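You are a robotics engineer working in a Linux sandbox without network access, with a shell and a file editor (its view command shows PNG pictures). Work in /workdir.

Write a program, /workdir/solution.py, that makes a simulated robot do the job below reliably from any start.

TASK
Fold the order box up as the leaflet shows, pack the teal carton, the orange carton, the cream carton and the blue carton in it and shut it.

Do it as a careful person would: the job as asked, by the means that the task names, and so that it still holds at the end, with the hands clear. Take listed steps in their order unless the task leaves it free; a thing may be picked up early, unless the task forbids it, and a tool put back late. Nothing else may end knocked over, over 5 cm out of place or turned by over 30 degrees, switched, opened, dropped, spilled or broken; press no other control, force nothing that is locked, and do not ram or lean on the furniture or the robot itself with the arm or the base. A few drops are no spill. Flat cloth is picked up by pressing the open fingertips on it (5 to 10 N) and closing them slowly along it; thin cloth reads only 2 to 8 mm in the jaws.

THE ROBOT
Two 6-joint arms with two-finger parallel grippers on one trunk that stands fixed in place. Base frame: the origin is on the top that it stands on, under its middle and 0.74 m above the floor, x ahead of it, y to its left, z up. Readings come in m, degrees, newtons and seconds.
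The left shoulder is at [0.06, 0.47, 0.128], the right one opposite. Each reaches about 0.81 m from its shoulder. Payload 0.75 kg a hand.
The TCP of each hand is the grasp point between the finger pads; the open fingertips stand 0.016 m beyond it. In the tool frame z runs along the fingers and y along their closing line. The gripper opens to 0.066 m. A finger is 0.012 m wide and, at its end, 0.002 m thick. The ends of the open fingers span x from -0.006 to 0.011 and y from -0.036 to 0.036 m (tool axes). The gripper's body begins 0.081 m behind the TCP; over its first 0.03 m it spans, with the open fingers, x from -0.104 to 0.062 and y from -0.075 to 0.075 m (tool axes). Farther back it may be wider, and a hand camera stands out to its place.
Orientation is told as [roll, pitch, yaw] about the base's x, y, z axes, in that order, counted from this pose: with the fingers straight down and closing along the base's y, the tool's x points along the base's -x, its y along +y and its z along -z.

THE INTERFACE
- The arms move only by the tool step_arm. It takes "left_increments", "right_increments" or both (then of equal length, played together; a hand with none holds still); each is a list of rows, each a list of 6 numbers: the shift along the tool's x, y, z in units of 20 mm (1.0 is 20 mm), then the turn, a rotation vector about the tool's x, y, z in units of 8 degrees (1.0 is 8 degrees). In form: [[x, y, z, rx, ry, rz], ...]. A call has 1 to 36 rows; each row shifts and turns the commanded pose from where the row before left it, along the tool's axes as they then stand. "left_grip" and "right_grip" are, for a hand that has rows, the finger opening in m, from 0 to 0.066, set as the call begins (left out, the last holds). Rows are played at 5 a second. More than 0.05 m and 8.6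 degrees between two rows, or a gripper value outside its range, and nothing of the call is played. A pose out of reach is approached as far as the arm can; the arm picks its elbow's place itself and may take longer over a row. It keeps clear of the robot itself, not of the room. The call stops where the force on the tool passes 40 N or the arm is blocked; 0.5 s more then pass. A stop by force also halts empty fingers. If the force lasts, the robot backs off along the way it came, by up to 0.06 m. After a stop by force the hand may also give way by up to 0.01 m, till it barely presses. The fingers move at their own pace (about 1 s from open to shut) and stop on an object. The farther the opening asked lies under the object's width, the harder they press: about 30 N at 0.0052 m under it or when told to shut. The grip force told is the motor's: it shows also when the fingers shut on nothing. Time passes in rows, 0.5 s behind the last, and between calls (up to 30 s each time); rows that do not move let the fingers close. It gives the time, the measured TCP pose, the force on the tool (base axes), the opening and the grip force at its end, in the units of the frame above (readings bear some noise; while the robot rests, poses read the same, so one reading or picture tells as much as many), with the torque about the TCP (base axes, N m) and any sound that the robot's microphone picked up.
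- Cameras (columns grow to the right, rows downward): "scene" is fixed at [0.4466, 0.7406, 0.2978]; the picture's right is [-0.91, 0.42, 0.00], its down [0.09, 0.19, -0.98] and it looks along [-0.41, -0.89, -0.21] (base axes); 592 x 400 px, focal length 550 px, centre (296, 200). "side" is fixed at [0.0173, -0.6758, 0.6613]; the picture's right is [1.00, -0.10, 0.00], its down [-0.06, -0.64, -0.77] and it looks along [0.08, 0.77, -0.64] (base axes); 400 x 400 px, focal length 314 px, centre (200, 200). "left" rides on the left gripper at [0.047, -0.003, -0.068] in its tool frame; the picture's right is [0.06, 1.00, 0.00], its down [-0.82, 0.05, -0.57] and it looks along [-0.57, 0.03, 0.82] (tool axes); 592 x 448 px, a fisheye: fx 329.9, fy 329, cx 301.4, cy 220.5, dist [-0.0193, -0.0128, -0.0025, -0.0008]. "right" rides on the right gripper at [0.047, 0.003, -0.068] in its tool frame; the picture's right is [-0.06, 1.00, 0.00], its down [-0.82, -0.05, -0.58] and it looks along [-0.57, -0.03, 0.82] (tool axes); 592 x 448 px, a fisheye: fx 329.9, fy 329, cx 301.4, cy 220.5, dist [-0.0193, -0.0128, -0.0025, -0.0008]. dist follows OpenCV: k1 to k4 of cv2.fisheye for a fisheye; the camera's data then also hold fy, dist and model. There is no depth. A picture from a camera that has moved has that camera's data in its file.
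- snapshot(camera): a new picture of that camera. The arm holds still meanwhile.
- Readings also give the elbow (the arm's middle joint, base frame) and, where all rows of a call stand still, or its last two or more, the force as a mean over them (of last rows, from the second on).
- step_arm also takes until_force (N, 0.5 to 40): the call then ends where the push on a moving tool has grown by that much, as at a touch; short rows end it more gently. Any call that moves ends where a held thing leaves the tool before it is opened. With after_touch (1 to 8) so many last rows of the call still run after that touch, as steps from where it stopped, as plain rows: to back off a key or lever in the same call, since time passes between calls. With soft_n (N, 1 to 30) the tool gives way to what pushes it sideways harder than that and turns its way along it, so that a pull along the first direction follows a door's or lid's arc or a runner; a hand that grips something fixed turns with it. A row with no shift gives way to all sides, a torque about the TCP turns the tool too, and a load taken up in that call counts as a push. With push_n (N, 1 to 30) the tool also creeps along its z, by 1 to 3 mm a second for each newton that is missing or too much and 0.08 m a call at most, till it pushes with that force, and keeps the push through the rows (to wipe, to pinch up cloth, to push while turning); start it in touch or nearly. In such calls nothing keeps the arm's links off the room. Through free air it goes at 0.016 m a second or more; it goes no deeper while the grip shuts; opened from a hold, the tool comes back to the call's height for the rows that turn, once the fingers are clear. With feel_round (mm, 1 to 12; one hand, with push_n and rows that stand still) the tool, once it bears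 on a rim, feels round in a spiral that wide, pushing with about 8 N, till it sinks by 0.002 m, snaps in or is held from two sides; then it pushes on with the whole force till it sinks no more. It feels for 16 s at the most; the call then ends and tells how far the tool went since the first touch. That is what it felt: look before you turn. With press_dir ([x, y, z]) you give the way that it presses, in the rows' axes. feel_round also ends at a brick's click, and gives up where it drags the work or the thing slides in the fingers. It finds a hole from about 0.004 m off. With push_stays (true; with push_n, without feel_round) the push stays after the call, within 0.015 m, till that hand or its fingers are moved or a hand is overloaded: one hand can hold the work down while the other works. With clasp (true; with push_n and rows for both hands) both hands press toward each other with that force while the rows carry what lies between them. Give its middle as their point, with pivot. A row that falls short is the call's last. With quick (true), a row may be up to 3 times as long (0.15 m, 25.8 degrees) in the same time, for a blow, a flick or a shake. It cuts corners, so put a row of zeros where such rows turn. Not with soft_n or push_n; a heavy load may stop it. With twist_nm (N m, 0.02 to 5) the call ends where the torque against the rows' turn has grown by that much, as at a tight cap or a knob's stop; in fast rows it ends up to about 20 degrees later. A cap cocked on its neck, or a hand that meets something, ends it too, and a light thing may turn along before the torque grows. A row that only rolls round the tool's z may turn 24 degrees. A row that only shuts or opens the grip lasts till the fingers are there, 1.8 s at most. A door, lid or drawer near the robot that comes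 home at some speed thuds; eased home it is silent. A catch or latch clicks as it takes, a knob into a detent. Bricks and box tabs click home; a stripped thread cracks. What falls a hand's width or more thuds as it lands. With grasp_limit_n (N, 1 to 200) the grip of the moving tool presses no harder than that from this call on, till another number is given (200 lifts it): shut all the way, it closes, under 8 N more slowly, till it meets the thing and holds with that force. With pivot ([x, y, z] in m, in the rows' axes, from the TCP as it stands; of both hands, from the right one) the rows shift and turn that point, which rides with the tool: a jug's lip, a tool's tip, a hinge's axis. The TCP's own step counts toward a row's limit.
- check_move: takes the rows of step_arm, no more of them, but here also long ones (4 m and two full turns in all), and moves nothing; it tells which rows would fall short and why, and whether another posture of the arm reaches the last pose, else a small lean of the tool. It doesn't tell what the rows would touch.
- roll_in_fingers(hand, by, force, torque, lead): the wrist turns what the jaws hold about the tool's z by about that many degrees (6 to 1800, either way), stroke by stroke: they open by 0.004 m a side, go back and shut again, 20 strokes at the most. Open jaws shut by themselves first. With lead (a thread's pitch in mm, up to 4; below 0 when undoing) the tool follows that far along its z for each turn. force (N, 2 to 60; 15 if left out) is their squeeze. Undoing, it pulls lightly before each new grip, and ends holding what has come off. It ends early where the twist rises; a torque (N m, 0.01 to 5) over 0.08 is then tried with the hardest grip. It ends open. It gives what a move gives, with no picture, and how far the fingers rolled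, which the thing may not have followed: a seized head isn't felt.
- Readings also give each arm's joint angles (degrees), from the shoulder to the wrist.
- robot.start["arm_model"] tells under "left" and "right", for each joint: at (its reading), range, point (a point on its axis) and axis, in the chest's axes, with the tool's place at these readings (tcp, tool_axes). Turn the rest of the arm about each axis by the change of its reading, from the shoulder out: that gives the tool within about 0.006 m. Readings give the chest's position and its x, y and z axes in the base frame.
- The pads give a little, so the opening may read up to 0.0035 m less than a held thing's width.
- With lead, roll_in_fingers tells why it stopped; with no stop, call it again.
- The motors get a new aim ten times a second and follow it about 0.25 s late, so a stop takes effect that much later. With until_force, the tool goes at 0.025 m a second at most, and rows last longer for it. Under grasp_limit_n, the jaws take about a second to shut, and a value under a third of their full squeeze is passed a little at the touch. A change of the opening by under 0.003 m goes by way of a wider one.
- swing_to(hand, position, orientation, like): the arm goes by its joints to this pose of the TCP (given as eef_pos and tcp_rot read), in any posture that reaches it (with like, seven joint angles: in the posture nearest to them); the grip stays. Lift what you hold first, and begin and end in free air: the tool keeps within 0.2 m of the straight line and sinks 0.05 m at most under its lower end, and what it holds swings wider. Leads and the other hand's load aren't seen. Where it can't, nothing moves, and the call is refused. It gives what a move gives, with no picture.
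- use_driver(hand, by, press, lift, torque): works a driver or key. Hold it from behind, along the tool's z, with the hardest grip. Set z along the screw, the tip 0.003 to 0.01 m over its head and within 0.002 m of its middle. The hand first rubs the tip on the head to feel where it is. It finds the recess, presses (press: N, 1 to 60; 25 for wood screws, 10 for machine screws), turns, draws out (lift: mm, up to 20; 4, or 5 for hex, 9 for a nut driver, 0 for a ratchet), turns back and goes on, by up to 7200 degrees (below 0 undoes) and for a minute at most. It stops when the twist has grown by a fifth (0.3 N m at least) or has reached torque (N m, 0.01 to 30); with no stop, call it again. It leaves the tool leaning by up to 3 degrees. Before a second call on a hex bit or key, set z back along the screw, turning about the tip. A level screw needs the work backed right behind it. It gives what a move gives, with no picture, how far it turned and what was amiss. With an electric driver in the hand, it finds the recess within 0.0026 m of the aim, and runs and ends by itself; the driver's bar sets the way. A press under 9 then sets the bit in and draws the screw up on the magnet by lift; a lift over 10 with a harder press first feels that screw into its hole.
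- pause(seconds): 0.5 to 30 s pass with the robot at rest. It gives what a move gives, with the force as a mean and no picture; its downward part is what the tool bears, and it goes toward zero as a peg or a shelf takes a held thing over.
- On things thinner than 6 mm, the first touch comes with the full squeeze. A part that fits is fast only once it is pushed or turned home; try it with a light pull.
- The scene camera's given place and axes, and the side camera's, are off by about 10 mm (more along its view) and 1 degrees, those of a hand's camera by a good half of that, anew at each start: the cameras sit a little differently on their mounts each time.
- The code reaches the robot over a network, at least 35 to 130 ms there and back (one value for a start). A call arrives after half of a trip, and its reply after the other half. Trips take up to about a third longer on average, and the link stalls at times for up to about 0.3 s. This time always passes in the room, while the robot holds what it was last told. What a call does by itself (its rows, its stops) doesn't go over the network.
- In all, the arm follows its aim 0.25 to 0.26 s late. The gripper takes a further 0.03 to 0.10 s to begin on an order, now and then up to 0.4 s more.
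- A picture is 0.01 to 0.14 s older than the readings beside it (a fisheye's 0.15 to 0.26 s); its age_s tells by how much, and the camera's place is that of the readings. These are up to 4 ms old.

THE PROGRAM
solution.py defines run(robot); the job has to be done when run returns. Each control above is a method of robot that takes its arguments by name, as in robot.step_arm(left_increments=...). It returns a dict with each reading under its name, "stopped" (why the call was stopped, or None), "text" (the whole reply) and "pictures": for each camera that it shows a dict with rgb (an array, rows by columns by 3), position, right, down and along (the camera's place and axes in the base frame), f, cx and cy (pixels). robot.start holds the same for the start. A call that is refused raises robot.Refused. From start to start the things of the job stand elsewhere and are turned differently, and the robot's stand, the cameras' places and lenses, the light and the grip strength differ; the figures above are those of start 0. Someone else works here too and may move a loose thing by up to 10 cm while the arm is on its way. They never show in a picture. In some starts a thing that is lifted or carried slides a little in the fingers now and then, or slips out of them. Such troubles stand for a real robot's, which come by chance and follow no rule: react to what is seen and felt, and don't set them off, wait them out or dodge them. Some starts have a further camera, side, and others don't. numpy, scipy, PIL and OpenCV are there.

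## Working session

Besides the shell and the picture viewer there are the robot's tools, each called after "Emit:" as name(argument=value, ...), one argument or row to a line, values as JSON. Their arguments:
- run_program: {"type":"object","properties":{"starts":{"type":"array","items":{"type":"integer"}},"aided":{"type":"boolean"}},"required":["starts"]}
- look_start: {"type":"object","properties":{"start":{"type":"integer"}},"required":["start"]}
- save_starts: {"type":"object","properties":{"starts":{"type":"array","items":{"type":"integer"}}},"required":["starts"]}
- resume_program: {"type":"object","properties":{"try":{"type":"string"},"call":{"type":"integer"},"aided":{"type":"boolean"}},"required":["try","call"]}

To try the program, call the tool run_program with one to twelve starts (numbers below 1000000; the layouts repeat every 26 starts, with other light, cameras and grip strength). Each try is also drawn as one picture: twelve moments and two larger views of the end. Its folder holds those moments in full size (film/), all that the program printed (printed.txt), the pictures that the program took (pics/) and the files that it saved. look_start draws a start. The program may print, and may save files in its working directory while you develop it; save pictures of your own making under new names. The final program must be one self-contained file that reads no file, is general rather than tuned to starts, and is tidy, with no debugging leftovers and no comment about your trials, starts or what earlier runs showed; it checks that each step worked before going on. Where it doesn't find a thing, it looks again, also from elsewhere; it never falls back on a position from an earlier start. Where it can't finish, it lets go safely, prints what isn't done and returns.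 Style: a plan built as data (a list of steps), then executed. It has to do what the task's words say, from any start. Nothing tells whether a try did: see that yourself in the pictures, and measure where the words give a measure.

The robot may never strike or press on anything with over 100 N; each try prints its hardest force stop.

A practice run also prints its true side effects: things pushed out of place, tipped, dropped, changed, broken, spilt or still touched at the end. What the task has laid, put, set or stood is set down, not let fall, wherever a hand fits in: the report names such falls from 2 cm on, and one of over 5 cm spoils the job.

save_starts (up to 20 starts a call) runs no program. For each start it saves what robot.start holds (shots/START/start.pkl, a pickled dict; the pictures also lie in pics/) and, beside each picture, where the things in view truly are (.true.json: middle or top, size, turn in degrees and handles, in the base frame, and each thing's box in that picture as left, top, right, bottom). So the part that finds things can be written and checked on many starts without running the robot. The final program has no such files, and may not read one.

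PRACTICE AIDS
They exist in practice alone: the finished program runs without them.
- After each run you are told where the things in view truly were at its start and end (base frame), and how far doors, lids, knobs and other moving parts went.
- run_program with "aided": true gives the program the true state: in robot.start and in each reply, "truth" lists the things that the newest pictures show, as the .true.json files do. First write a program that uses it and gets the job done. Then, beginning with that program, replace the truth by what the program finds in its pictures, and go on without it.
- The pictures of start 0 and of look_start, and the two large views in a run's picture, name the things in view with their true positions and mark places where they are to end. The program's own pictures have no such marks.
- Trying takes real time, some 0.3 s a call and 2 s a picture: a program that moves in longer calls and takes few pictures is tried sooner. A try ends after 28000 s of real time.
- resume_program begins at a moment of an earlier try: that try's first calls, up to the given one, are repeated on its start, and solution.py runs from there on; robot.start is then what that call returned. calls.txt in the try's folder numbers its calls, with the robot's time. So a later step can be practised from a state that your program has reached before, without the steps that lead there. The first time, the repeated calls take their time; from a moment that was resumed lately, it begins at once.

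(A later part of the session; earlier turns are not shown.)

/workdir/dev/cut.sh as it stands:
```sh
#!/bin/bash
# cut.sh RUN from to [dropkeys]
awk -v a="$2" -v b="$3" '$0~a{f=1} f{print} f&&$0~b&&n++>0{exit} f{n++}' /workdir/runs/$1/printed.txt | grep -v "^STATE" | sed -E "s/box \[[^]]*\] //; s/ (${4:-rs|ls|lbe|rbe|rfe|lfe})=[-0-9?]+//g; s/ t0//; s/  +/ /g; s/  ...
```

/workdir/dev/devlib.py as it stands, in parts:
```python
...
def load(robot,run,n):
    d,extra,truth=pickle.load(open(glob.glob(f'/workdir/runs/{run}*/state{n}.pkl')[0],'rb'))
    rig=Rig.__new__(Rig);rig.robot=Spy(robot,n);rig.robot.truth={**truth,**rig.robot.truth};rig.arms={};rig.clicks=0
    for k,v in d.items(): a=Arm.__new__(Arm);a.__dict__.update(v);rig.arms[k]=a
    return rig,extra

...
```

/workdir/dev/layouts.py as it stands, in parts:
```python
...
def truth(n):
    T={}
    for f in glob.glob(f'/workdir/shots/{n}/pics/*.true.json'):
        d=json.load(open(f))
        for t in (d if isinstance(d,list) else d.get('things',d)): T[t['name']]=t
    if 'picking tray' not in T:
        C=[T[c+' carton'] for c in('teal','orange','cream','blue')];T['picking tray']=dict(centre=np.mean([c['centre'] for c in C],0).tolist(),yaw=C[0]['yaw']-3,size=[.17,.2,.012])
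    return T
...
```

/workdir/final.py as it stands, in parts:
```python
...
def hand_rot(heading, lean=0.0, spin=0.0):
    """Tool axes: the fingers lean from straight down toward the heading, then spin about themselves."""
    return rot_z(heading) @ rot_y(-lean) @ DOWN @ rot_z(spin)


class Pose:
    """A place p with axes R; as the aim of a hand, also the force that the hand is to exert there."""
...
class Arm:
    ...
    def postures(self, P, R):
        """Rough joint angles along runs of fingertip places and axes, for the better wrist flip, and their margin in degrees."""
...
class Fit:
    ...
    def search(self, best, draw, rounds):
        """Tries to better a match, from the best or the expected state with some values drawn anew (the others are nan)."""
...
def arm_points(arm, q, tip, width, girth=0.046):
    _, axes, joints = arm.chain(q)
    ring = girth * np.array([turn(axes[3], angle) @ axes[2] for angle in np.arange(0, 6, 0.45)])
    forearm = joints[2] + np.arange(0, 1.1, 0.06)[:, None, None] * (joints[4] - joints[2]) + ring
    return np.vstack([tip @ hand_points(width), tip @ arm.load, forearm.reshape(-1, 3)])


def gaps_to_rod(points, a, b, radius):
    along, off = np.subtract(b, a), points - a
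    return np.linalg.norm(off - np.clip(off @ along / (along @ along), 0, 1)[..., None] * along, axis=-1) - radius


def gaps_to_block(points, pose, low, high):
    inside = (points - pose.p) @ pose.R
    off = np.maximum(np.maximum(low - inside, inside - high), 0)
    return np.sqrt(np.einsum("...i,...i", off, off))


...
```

```bash
cd /workdir; cat dev/shut.sh | head -20; dev/shut.sh 059_start32 | cut -c1-150 | head -50
```

```text
#!/bin/bash
sed -n '/## .*pack the blue/,$p' /workdir/runs/$1/printed.txt | python3 -c "
import sys,re
n=0
for l in sys.stdin:
    if 'use room' in l: print(l.rstrip()[:170]);continue
    if not re.match(r'\d+ (push|ready|tuck|out|stop)|##',l): continue
    g=lambda k:(re.search(r' '+k+r'=(-?\d+\??)',l) or [0,'0'])[1]
    tag=' '.join(l.split()[:2])
    m=re.findall(r'([lr]) at\[([^]]*)\] e\[([^]]*)\] F\[([^]]*)\] w(\S+) g(\S+)',l)
    s=' '.join(f\"{x[0]}({','.join(x[1].split()[1:])}) e{','.join(f'{float(e):.0f}' for e in x[2].split())} F{','.join(x[3].split()[1:])}\" for x in m)
    b=re.search(r'box \[(\S+), (\S+), (\S+)\] (\S+) (t\d+)',l)
    print(tag,s,'|',b[1],b[2],b[4],b[5],'bw',g('bw'),'l',g('l'),'lf',g('lf'),'w',g('llw'),g('rlw'),'be',g('lbe'),g('rbe'))
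    n+= l.startswith('##') and 'shut' in l
    if n>=${2:-1}: break
"
## 475  | 0.355 -0.062 21.0 t0 bw 44 l 10 lf 34? w 101 96? be 88 85
   use room 20 l c2 [  0 229  73] z[-0.3 -0.7 -0.6] x[ 0.9 -0.3 -0. ] q5 36 || r c0 [  0 -79  35] z[ 0.   0.6 -0.8] x[-0.   0.8  0.6] q5 58
482 push l(77,144) e1,1,-3 F10,0 r(-79,35) e-0,-0,-0 F-1,2 | 0.355 -0.062 21.0 t0 bw 79 l 14 lf 34 w 101 96 be 88? 85?
483 push l(2,94) e1,4,-9 F12,0 r(-79,34) e-0,-0,-1 F-1,2 | 0.355 -0.062 21.0 t0 bw 90 l 58 lf 34 w 101 96 be 88? 85?
484 ready l(2,93) e1,4,-9 F10,1 r(-113,67) e0,0,1 F-1,3 | 0.355 -0.062 21.0 t0 bw 90 l 58 lf 34 w 101 96 be 88? 85?
485 ready l(-4,90) e1,5,-11 F13,1 r(-113,66) e1,1,1 F1,3 | 0.356 -0.063 21.0 t0 bw 90 l 62 lf 34 w 101 96 be 88? 85?
486 tuck l(-4,90) e3,5,-11 F10,5 r(-95,53) e1,-19,-5 F-15,-4 | 0.357 -0.062 22.0 t0 bw 90 l 62 lf 51 w 101 96 be 88? 85?
487 tuck l(-3,93) e5,5,-8 F12,4 r(-77,50) e2,-13,-4 F-9,1 | 0.358 -0.061 21.0 t0 bw 90 l 60 lf 83 w 101 96 be 88? 85?
488 tuck l(-9,77) e4,6,-8 F19,8 r(-73,49) e0,-10,-5 F-8,0 | 0.357 -0.057 21.0 t0 bw 91 l 72 lf 86 w 101 96 be 88? 85?
489 push l(-9,77) e5,6,-4 F16,12 r(-73,49) e0,-10,-5 F-8,1 | 0.357 -0.057 21.0 t0 bw 91 l 72 lf 86 w 101 96 be 88? 85?
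490 push l(-9,77) e4,6,0 F9,16 r(-73,49) e0,-10,-5 F-8,1 | 0.357 -0.057 21.0 t0 bw 91 l 72 lf 86 w 101 96 be 88? 85?
491 push l(-10,77) e4,5,4 F11,20 r(-74,49) e0,-10,-5 F-9,2 | 0.357 -0.058 21.0 t0 bw 91 l 72 lf 86 w 101 96 be 88? 85?
492 push l(-11,77) e5,4,8 F15,21 r(-74,49) e1,-11,-6 F-9,1 | 0.357 -0.058 20.0 t0 bw 91 l 72 lf 86 w 101 96 be 88? 85?
493 push l(-11,77) e5,4,12 F15,24 r(-75,49) e1,-11,-6 F-9,2 | 0.358 -0.059 20.0 t0 bw 91 l 72 lf 86 w 101 96 be 88? 85?
494 tuck l(-3,86) e2,6,-15 F-7,-4 r(-56,55) e-1,5,0 F-6,-1 | 0.352 -0.046 20.0 t0 bw 85 l 75 lf 85 w 101 95 be 88? 85?
495 tuck l(-11,83) e3,4,-2 F16,10 r(-58,54) e-0,3,-1 F-6,0 | 0.353 -0.046 20.0 t0 bw 91 l 71 lf 92 w 101 95 be 88? 85?
496 push l(-12,83) e4,3,2 F5,17 r(-59,54) e0,2,-1 F-6,0 | 0.354 -0.047 19.0 t0 bw 91 l 71 lf 92 w 101 95 be 88? 85?
497 push l(-12,83) e4,3,6 F8,18 r(-59,54) e0,2,-1 F-6,-1 | 0.354 -0.047 19.0 t0 bw 91 l 71 lf 92 w 101 95 be 88? 85?
498 push l(-13,83) e4,2,10 F10,21 r(-59,54) e1,2,-0 F-8,0 | 0.354 -0.048 19.0 t0 bw 91 l 71 lf 92 w 101 95 be 88? 85?
499 tuck l(-5,88) e2,4,-13 F-13,-2 r(-54,55) e-1,5,-0 F-5,-1 | 0.351 -0.039 19.0 t0 bw 85 l 75 lf 79 w 101 95 be 88? 85?
500 tuck l(-11,83) e1,4,-2 F19,10 r(-56,53) e-1,3,-2 F-6,-1 | 0.351 -0.039 19.0 t0 bw 91 l 72 lf 83 w 101 95 be 88? 85?
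501 push l(-12,83) e2,3,2 F10,14 r(-56,53) e-0,2,-2 F-6,0 | 0.351 -0.04 19.0 t0 bw 91 l 72 lf 83 w 101 95 be 88? 85?
502 push l(-12,81) e2,3,4 F10,18 r(-57,53) e0,1,-2 F-5,1 | 0.351 -0.04 19.0 t0 bw 91 l 74 lf 80 w 101 95 be 88? 85?
503 push l(-13,82) e2,2,9 F11,19 r(-58,53) e1,1,-1 F-6,1 | 0.351 -0.04 19.0 t1 bw 91 l 74 lf 80 w 101 95 be 88? 85?
504 push l(-14,82) e2,1,13 F10,21 r(-59,53) e1,-0,-1 F-7,0 | 0.351 -0.04 19.0 t1 bw 91 l 74 lf 80 w 101 95 be 88? 85?
## 532  | 0.351 -0.04 19.0 t0 bw 51 l 48 lf 36 w 101 95 be 88 86
```

```bash
cd /workdir; python3 - <<'E'
import re,glob
for f in sorted(glob.glob('runs/05[89]_*/printed.txt')):
    last=None;o=[]
    for l in open(f):
        m=re.search(r' lf=(\d+)(\??)',l)
        if m and not m[2]:
            v=int(m[1])
            if 'push' in l[:12]: break
            if last is not None and abs(v-last)>2 and ('##' in l or v<last-2 and last<70): o.append(f"{' '.join(l.split()[:2] if l[0]!='#' else l.split()[1:2]+l.split()[4:7])}:{v}")
            last=v
    print(f.split('/')[1],o,last)
E
W=250 dev/cut.sh 059_start32 '^## .* fold the right wing' '^## .*teal' | head -12
```

```text
058_start0 [] None
058_start13 ['344 fold the flap:65'] 65
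058_start2 ['321 fold the flap:58'] 58
058_start7 ['322 fold the flap:62'] 61
059_start26 ['409 fold the flap:58'] 57
059_start27 ['338 fold the flap:63'] 62
059_start29 ['308 fold the flap:59'] 59
059_start30 ['334 fold the flap:59'] 59
059_start31 ['352 fold the flap:55'] 55
059_start32 ['296 fold the flap:58', '403 raised:33'] 34
059_start34 ['430 fold the flap:65'] 65
059_start35 ['304 fold the flap:58', '372 raised:11', '378 raise the lid:41'] 41
059_start36 ['339 fold the flap:59'] 59
059_start37 [] None
059_start38 ['468 fold the flap:65'] 65
059_start44 ['342 fold the flap:58'] 58
## 392 fold the right wing up 21.0 rlw=96 lf=57 llw=101 fw=90? wt=78 iw=101? bw=11
 use room 15 l c2 [ -7 217 27] z[-0.2 -0.6 -0.8] x[ 0.9 -0.3 -0. ] q5 29 || r c7 [ 40 -21 3] z[ 0. 0.3 -0.9] x[-1. 0. -0.] q5 60
 see395 glance sh1.68 am51 e(0.3,2.1,0.5)
 see401 glance sh2.08 am52 e(1.0,-1.2,0.5)
 !! 402 ['stopped in row 28 (left hand): the held thing left the tool; the commanded pose is now the measured one']
403 raised l at[ -8 4 180] e[-0.4 -1.1 5.3] F[-2 6 -4] w55.0 g0.3 | r at[ 39 -18 4] e[ 1.1 -1. -0.1] F[ 7 3 11] w0.0 g20.2 21.0 rlw=96 lf=33 l=24 llw=101? fw=90 wt=78 iw=101 bw=90
 look 0 [ 70.79 1.78 107.11] True True
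 look 1 [129.22 1.88 163.14] True True
 see416 look sh1.88 am163 e(0.1,0.1,0.5)
## 416 raise the lid 21.0 rlw=96 lf=34 l=10 llw=101 fw=90? wt=78 iw=101? bw=44
 use room 20 r c3 [-37 -24 12] z[ 0. 0.2 -1. ] x[-0. -1. -0.2] q5 54
 use room 20 r c0 [-288 3 42] z[ 0. 0. -1.] x[-0.5 -0.9 0. ] q5 56
```

```bash
cd /workdir; python3 - <<'E'
import re,glob
for f in sorted(glob.glob('runs/05[89]_*/printed.txt')):
    last=None;o=[];on=False;sh=0
    for l in open(f):
        if 'heard' in l: on=True
        if not on: continue
        if l.startswith('   shift'): o.append('S')
        if ' tip ' in l[:10]: o.append('T')
        m=re.search(r' wt=(\d+)(\??)',l) 
        v=None
        if m and not m[2] and (l[0]=='#' or ' back ' in l[:10]): v=int(m[1])
        m=re.search(r'see\d+ .* top:\d+/(\d+)',l)
        if m: v=int(m[1])
        if v is not None and v!=last: o.append(str(v));last=v
    print(f.split('/')[1],' '.join(o))
E
W=200 dev/cut.sh 059_start26 '^## .*blue' 'zzz' | grep -E 'shift|see|use|!!' | head -24 | cut -c1-130
```

```text
058_start0 
058_start13 82 S 80 T T 78 77 S 75
058_start2 86 T T 85 83 S 82 81
058_start7 84 S 82 T T 81 79 78
059_start26 82 S T T 79 78 S S S S S S 46 45 46 S 47 46 S 45 S 47 S S S S S S S S S S
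059_start27 87 S T T 84 83 S 81
059_start29 87 S T T 83 81 S 79 S 78 S 76 S 75
059_start30 85 S T T 83 82 S 80 S 78
059_start31 85 S T T 83 81 S 78 S 76
059_start32 82 T T 80 S 78 76
059_start34 84 S T T 82 80 S 78 S 77
059_start35 83 T T 82 80 S 78 77
059_start36 84 T T 83 81 S 80 79
059_start37 
059_start38 94 S T T 92 91 S 90 S S S S S S S S S S S S 85 S S 84 S S S S S
059_start44 83 S T T 81 79
 use room 20 r c0 [ 0 230 71] z[ 0. -0.8 -0.6] x[-0. 0.6 -0.8] q5 40 || l c5 [ 0 -78 35] z[-0.5 0.6 -0.6] x[ 0.8 0.4 -0.4] q5 46
 see676 glance sh2.26 am39 e(3.5,3.4,-0.6) inner:82/75 top:38/46
 see710 look sh1.97 am119 e(1.0,0.4,-0.5) top:39/47 flap:44/47
 use room 20 r c0 [ 0 230 71] z[ 0. -0.8 -0.6] x[-0. 0.6 -0.8] q5 43 || l c5 [ 0 -78 35] z[-0.5 0.6 -0.6] x[ 0.8 0.4 -0.4] q5 49
 see713 glance sh2.30 am42 e(4.1,3.5,-0.7) inner:81/75 top:39/47
 see750 look sh1.91 am121 e(0.5,1.1,-0.6) top:40/46 flap:52/55
 shift [230. -63.] -156 -> [220. -60.] -160 1
 use room 20 r c2 [ 96 -35 28] z[ 0. 0. -1.] x[-0. 1. 0.] q5 60
 see755 glance sh1.84 am42 e(1.4,0.4,-0.8)
 see762 look sh1.81 am46 e(1.2,0.1,-1.0)
 use room 20 r c0 [ 0 230 71] z[ 0. -0.8 -0.6] x[-0. 0.6 -0.8] q5 42 || l c5 [ 0 -78 35] z[-0.5 0.6 -0.6] x[ 0.8 0.4 -0.4] q5 48
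 see768 glance sh2.30 am42 e(3.2,3.2,-1.0) top:38/45
 see803 look sh1.93 am124 e(0.4,0.3,0.1) flap:56/58
 shift [228. -66.] -157 -> [220. -60.] -160 1
 use room 20 r c2 [ 96 -35 28] z[ 0. 0. -1.] x[-0. 1. 0.] q5 60
 see808 glance sh1.83 am43 e(0.9,-0.1,0.0)
 see815 look sh1.77 am45 e(1.7,0.3,-0.8)
 use room 20 r c0 [ 0 230 71] z[ 0. -0.8 -0.6] x[-0. 0.6 -0.8] q5 42 || l c5 [ 0 -78 35] z[-0.5 0.6 -0.6] x[ 0.8 0.4 -0.4] q5 47
 see821 glance sh2.25 am43 e(3.7,3.8,-1.1) top:39/45
 see856 look sh1.92 am123 e(-0.2,-0.6,-0.7) top:40/47 flap:43/46
 shift [232. -68.] -158 -> [220. -60.] -160 1
 use room 20 r c1 [96 0 28] z[ 0. 0.3 -1. ] x[-0. 1. 0.3] q5 74
 see861 glance sh1.72 am62 e(0.7,0.7,-0.7)
 see868 look sh1.77 am54 e(1.1,0.3,0.1)
```

```bash
cd /workdir; python3 - <<'E'
import pickle,glob
d=pickle.load(open(sorted(glob.glob('runs/059_start31/v5*.pkl'))[-1],'rb'))
for k,v in d['truth'].items():
    if k in('wall top','inner wall','front wall','order box','lid','lid flap','left side','back wall','left lid wing'): print(k,v)
print(list(d['truth']))
E
tail -5 runs/059_start31/printed.txt | cut -c1-300; ls runs/059_start31 | grep -v pkl
```

```text
   see582 look sh2.00 am73 e(-0.5,2.1,0.1)
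## 582 t=955 cpu=154 shut the lid box [0.225, -0.057, 0.002] -171.0 t0 iw=103 wt=76 fw=90 rfe=90 lfe=90 rs=90? ls=90? bw=88 rbe=89 lbe=89 llw=91? l=94 lf=86 rlw=93?
STATE 582
## 592 t=971 cpu=154 END box [0.225, -0.057, 0.002] -171.0 t0 iw=103? wt=76? fw=90? rfe=90? lfe=90 rs=90 ls=90 bw=88 rbe=89 lbe=89 llw=91 l=94 lf=86? rlw=93
                                                                                                                                                                                                                                                                                                            
calls.txt
film
film.png
pics
printed.txt
solution.pyTraceback (most recent call last):
  File "<stdin>", line 2, in <module>
ModuleNotFoundError: No module named 'devlib'
```

```bash
cd /workdir; python3 - <<'E'
import sys;sys.path.insert(0,'dev')
from devlib import *
d=pickle.load(open(sorted(glob.glob('runs/059_start31/v5*.pkl'))[-1],'rb'))
for k,v in d['truth'].items():
    if k in('wall top','inner wall','front wall','order box','lid','lid flap','left side','back wall','left lid wing'): print(k,v)
print(list(d['truth']))
E
```

```text
order box {'name': 'order box', 'centre': [0.225, -0.057, 0.002], 'size': [0.193, 0.143, 0.003], 'yaw': -171.0, 'tilt': 0, 'foot_top_z': [0.0, 0.003]}
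inner wall {'name': 'order box inner wall', 'centre': [0.215, 0.007, 0.028], 'handles': [[0.215, 0.006, 0.012]], 'moves': 'turns', 'axis': [0.99, 0.16, 0.0], 'pivot': [0.215, 0.007, 0.051], 'now': 102.8, 'shut_open': [90.0, 0.0]}
wall top {'name': 'order box wall top', 'centre': [0.214, 0.011, 0.05], 'moves': 'turns', 'axis': [0.99, 0.16, 0.0], 'pivot': [0.214, 0.014, 0.05], 'now': 76.1, 'shut_open': [90.0, 0.0]}
front wall {'name': 'order box front wall', 'centre': [0.214, 0.014, 0.026], 'moves': 'turns', 'axis': [0.99, 0.16, 0.0], 'pivot': [0.214, 0.014, 0.002], 'now': 89.6, 'shut_open': [90.0, 0.0]}
left side {'name': 'order box left side', 'centre': [0.321, -0.041, 0.026], 'moves': 'turns', 'axis': [0.16, -0.99, 0.0], 'pivot': [0.321, -0.041, 0.002], 'now': 89.9, 'shut_open': [90.0, 0.0]}
back wall {'name': 'order box back wall', 'centre': [0.237, -0.129, 0.026], 'moves': 'turns', 'axis': [-0.99, -0.16, 0.0], 'pivot': [0.237, -0.128, 0.002], 'now': 87.5, 'shut_open': [90.0, 0.0]}
left lid wing {'name': 'order box left lid wing', 'centre': [0.317, -0.047, 0.029], 'handles': [[0.314, -0.036, 0.015]], 'moves': 'turns', 'axis': [-0.16, 0.99, -0.03], 'pivot': [0.317, -0.049, 0.048], 'now': 91.2, 'shut_open': [90.0, 0.0]}
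lid {'name': 'order box lid', 'centre': [0.226, -0.064, 0.048], 'moves': 'turns', 'axis': [-0.99, -0.16, 0.0], 'pivot': [0.237, -0.13, 0.049], 'now': 94.2, 'shut_open': [90.0, 0.0]}
lid flap {'name': 'order box lid flap', 'centre': [0.216, 0.002, 0.026], 'handles': [[0.216, 0.003, 0.014]], 'moves': 'turns', 'axis': [-0.99, -0.16, 0.0], 'pivot': [0.216, 0.001, 0.046], 'now': 85.5, 'shut_open': [90.0, 0.0]}
['order box', 'teal carton', 'inside', 'orange carton', 'cream carton', 'blue carton', 'inner wall', 'wall top', 'front wall', 'right front ear', 'left front ear', 'right side', 'picking tray', 'left side', 'back wall', 'right back ear', 'left back ear', 'left lid wing', 'lid', 'lid flap', 'right lid wing']
```

View /workdir/runs/059_start31/film.png

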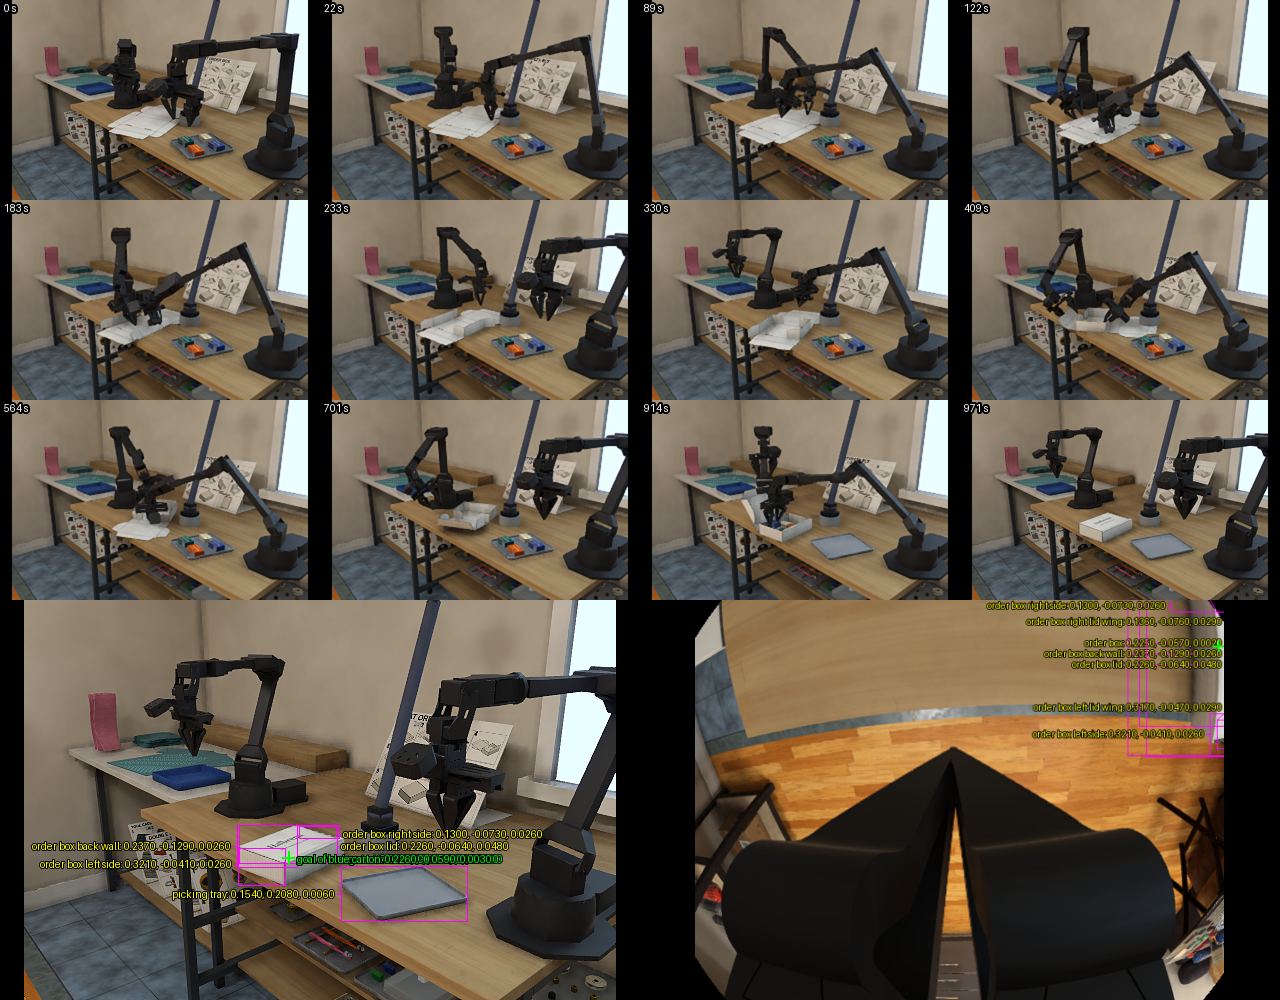

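```bash
cd /workdir; sed -n '/^def find_thing/,/^def find_leaflet/p' dev/p4b_edges.py; cat dev/fake.py; cat tmp/ed.py
```

```text
def find_thing(shape, views, others, expected=None):
    """Pose of a carton or the tray: the best fit of its edges at the places that have its colour. None if there is none."""
    size = np.ptp([shape.low[0], shape.high[0]], axis=0)[:2].mean()
    xs, ys = np.arange(-0.2, 0.55, size / 12), np.arange(-0.45, 0.45, size / 12)
    grid = np.stack([*np.meshgrid(xs, ys), np.full((len(ys), len(xs)), shape.thickness + CARD)], -1)
    like, seen = np.zeros((2, len(ys), len(xs)))
    for view in views:
        tint, free = view.tint_at(grid)
        like, seen = like + free * np.exp(-0.5 * (((tint - shape.tint[:2]) / shape.tint[2]) ** 2).sum(axis=2)), seen + free
    near, far = (gaussian_filter(like, blur) / (gaussian_filter(seen, blur) + 0.1) for blur in (2.5, 9))
    spots = np.where((near - far == maximum_filter(near - far, 9)) & (near > 0.3), near - far, 0)
    starts = [(*grid.reshape(-1, 3)[i, :2], yaw) for i in np.argsort(-spots, axis=None)[:8] if spots.flat[i] > 0.04
              for yaw in range(0, 180, 20)]
    best = (0.0, None)
    for x, y, yaw in starts + ([(*expected.p[:2], expected.yaw)] if expected else []):
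        fit = Fit(shape, views, [x, y, CARD, yaw, 0], [size / 5, size / 5, 0.001, 10, 0.1], others)
        match = fit.settle()
        match = fit.climb(match.offset, 1, (1.5, 1.2))
        x, y, z, yaw, _ = fit.state(match)
        colour = map_coordinates(near, np.array([[y - ys[0]], [x - xs[0]]]) * 12 / size, order=1)[0]
        if DEBUG is not None: DEBUG.append((match.score, match.share, match.amount, colour, x, y, yaw))
        if match.share > 1.5 and colour > 0.3 and match.score * colour > best[0]:
            best = (match.score * colour, Pose([x, y, z], rot_z(yaw)))
    return best[1]


def find_leaflet(views, blank, way):
import sys; sys.path.insert(0,'/workdir/dev')
import devlib; from devlib import *
devlib.report=lambda *a,**k:None
class FakeRobot:
    class Refused(Exception): pass
    def __init__(s,n): s.start=pickle.load(open(f'/workdir/shots/{n}/start.pkl','rb'));s.n=0;s.t=0;s.truth={}
    def ang(s): return ''
class FakeRig(Rig):
    def take(s,r): pass
    def pause(s,seconds): s.robot.t+=seconds+.5
    def sync(s,a): pass
    def settle(s,a,q): a.q=q.copy()
    def play(s,plans,grip,options):
        n=len(next(iter(plans.values())));s.robot.t+=n*.2+.6;s.robot.n+=1;j=s.job
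        for a in grip: a.width=.039 if options.get('grasp_limit_n')==18 else .009 if j.step.startswith('roll') and j.holder and .012<a.width<.014 else max(grip[a],0)
        worst={}
        for i in range(n):
            for a,p in plans.items():
                aim=a.chain(p[i][3])[0];d,t=a.command.gap(aim)
                if d>.05 or t>8.6: print('  ?? row too long',d,t)
                if np.abs(p[i][1]-a.q_goal).max()>.35: print('  ?? joint jump',np.degrees(p[i][1]-a.q_goal))
                a.goal,a.q_goal,a.way,a.q_command=p[i];a.q=a.q_goal;a.command=aim;a.squeeze=2 if j.step.startswith('roll') and a.width>.02 else 8
            if i%2 and i<n-1: continue
            P=[j.points_of(a) for a in j.arms]
            g={'hands':gap_between(*P),'room':min(j.room.gaps(p).min() for p in P)}
            g={'hands':g['hands'],**{f'{a.name}{j.room.gaps(p).argmin()}@{np.round(p[j.room.gaps(p).argmin()],2)}':j.room.gaps(p).min() for a,p in zip(j.arms,P)}}
            for k,v in g.items(): worst[k]=min(worst.get(k,1),v)
        bad={k:round(v*1e3) for k,v in worst.items() if v<.007}
        if bad: print('  ?? gaps',s.robot.n,bad)
    def swing(s,a,tip,q):
        q=a.joints_for(tip,q,a.way);s.robot.t+=1.2+np.abs(q-a.q).max()*.6;s.robot.n+=1
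        a.goal,a.q_goal,a.q=tip,q,q;a.command=a.chain(q)[0]
class Dry(Dev):
    def __init__(s,n,layout=None):
        s.n=n;r=FakeRobot(n);s.rig=FakeRig(r);s.rig.job=s;s.arms=list(s.rig.arms.values());s.angles=dict.fromkeys(PANELS,0.);s.holder=None;s.cartons={};s.kept={}
        from layouts import truth
        b=truth(n)['order box'];s.box=on_table(*b['centre'][:2],b['yaw']);way=np.sign(s.box.R[0,1]);s.room=room_for('A' if b['yaw']>0 else 'B',truth(n).get('picking tray'),way*(((s.box@box_points({}))[:,0]*way).max()+.02))
        for a in s.arms: t=parking_place(a);s.rig.swing(a,t,a.joints_along(t)[0])
    def look(s,arms,loose=(),wanted=None): s.rig.pause(.5)
    def glance(s,arm,loose=()): s.rig.pause(.5)
    def save(s): pass
    def find_carton(s,name,arm=None):
        from layouts import truth
        t=truth(s.n)[name+' carton'];return s.cartons.setdefault(name,Pose([*t['centre'][:2],.004],rot_z(t['yaw'])))
    def prise_up(s,name,work,hold,**k):
        s.hold_down(hold,20);s.go_over(work);devlib.print=lambda *a:None;s.prise(work,**k);del devlib.print;s.angles[name]=10
    def say(s,tag): print('##',s.rig.robot.n,tag,f't={s.rig.robot.t:.0f} cpu={time.process_time():.0f}')

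if __name__=='__main__':
    j=Dry(int(sys.argv[1]));plan=make_plan("left" if j.box.yaw>0 else "right");charts=cached_charts(j,'dry'+sys.argv[1],plan);print(sys.argv[1],'charts',time.process_time())
    itinerary(j,plan,charts)
    if len(sys.argv)>2: j.go(plan,charts);j.clear_hands()
    import resource;print('rss',resource.getrusage(0).ru_maxrss>>10)
def sub(f,a,b):
    s=open(f).read(); assert s.count(a)==1,(f,a,s.count(a)); open(f,'w').write(s.replace(a,b))
def between(f,a,b,new):
    s=open(f).read(); i=s.index(a); j=s.index(b,i) if b else len(s); open(f,'w').write(s[:i]+new+s[j:])
```

```bash
cd /workdir; cat > tmp/t2.py <<'E'
import sys;sys.path[:0]=['dev','tmp']
from fake import *
from layouts import truth
import collections
res=collections.defaultdict(list)
for n in range(26):
    T=truth(n)
    if 'picking tray' not in T: continue
    st=pickle.load(open(f'shots/{n}/start.pkl','rb'));t=np.r_[T['picking tray']['centre'][:2],0]
    arm=Arm('left' if t[1]>0 else 'right',st);side=np.sign(t[1])
    for h in (0,30,-30,60,-60,90,-90):
        for back,z in((.09,.13),(.06,.11)):
            R=hand_rot((h-90)*side);tip=Pose(t+back*R[:,0]+UP*z,R)
            q,m=arm.postures(tip.p[None],tip.R[None]);P=arm_points(arm,q[0],tip,OPEN)
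            g=min(min(gaps_to_rod(P,*r).min() for r in MAST),min(gaps_to_block(P,*f).min() for f in FEET))
            res[h,back,side].append((m,g*1e3))
for k,v in sorted(res.items()): print(k,np.min(v,0).round(),len(v))
E
python3 tmp/t2.py
```

```text
(-90, 0.06, np.float64(-1.0)) [44. 37.] 13
(-90, 0.06, np.float64(1.0)) [47. 87.] 13
(-90, 0.09, np.float64(-1.0)) [45. 52.] 13
(-90, 0.09, np.float64(1.0)) [ 44. 101.] 13
(-60, 0.06, np.float64(-1.0)) [39. 18.] 13
(-60, 0.06, np.float64(1.0)) [49. 60.] 13
(-60, 0.09, np.float64(-1.0)) [43. 37.] 13
(-60, 0.09, np.float64(1.0)) [48. 60.] 13
(-30, 0.06, np.float64(-1.0)) [35. 17.] 13
(-30, 0.06, np.float64(1.0)) [44. 51.] 13
(-30, 0.09, np.float64(-1.0)) [37. 37.] 13
(-30, 0.09, np.float64(1.0)) [44. 43.] 13
(0, 0.06, np.float64(-1.0)) [33. 17.] 13
(0, 0.06, np.float64(1.0)) [41. 60.] 13
(0, 0.09, np.float64(-1.0)) [33. 37.] 13
(0, 0.09, np.float64(1.0)) [40. 46.] 13
(30, 0.06, np.float64(-1.0)) [33. 17.] 13
(30, 0.06, np.float64(1.0)) [41. 51.] 13
(30, 0.09, np.float64(-1.0)) [33. 37.] 13
(30, 0.09, np.float64(1.0)) [40. 43.] 13
(60, 0.06, np.float64(-1.0)) [35. 18.] 13
(60, 0.06, np.float64(1.0)) [44. 60.] 13
(60, 0.09, np.float64(-1.0)) [37. 37.] 13
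(60, 0.09, np.float64(1.0)) [44. 57.] 13
(90, 0.06, np.float64(-1.0)) [39. 37.] 13
(90, 0.06, np.float64(1.0)) [48. 87.] 13
(90, 0.09, np.float64(-1.0)) [43. 50.] 13
(90, 0.09, np.float64(1.0)) [49. 95.] 13
```

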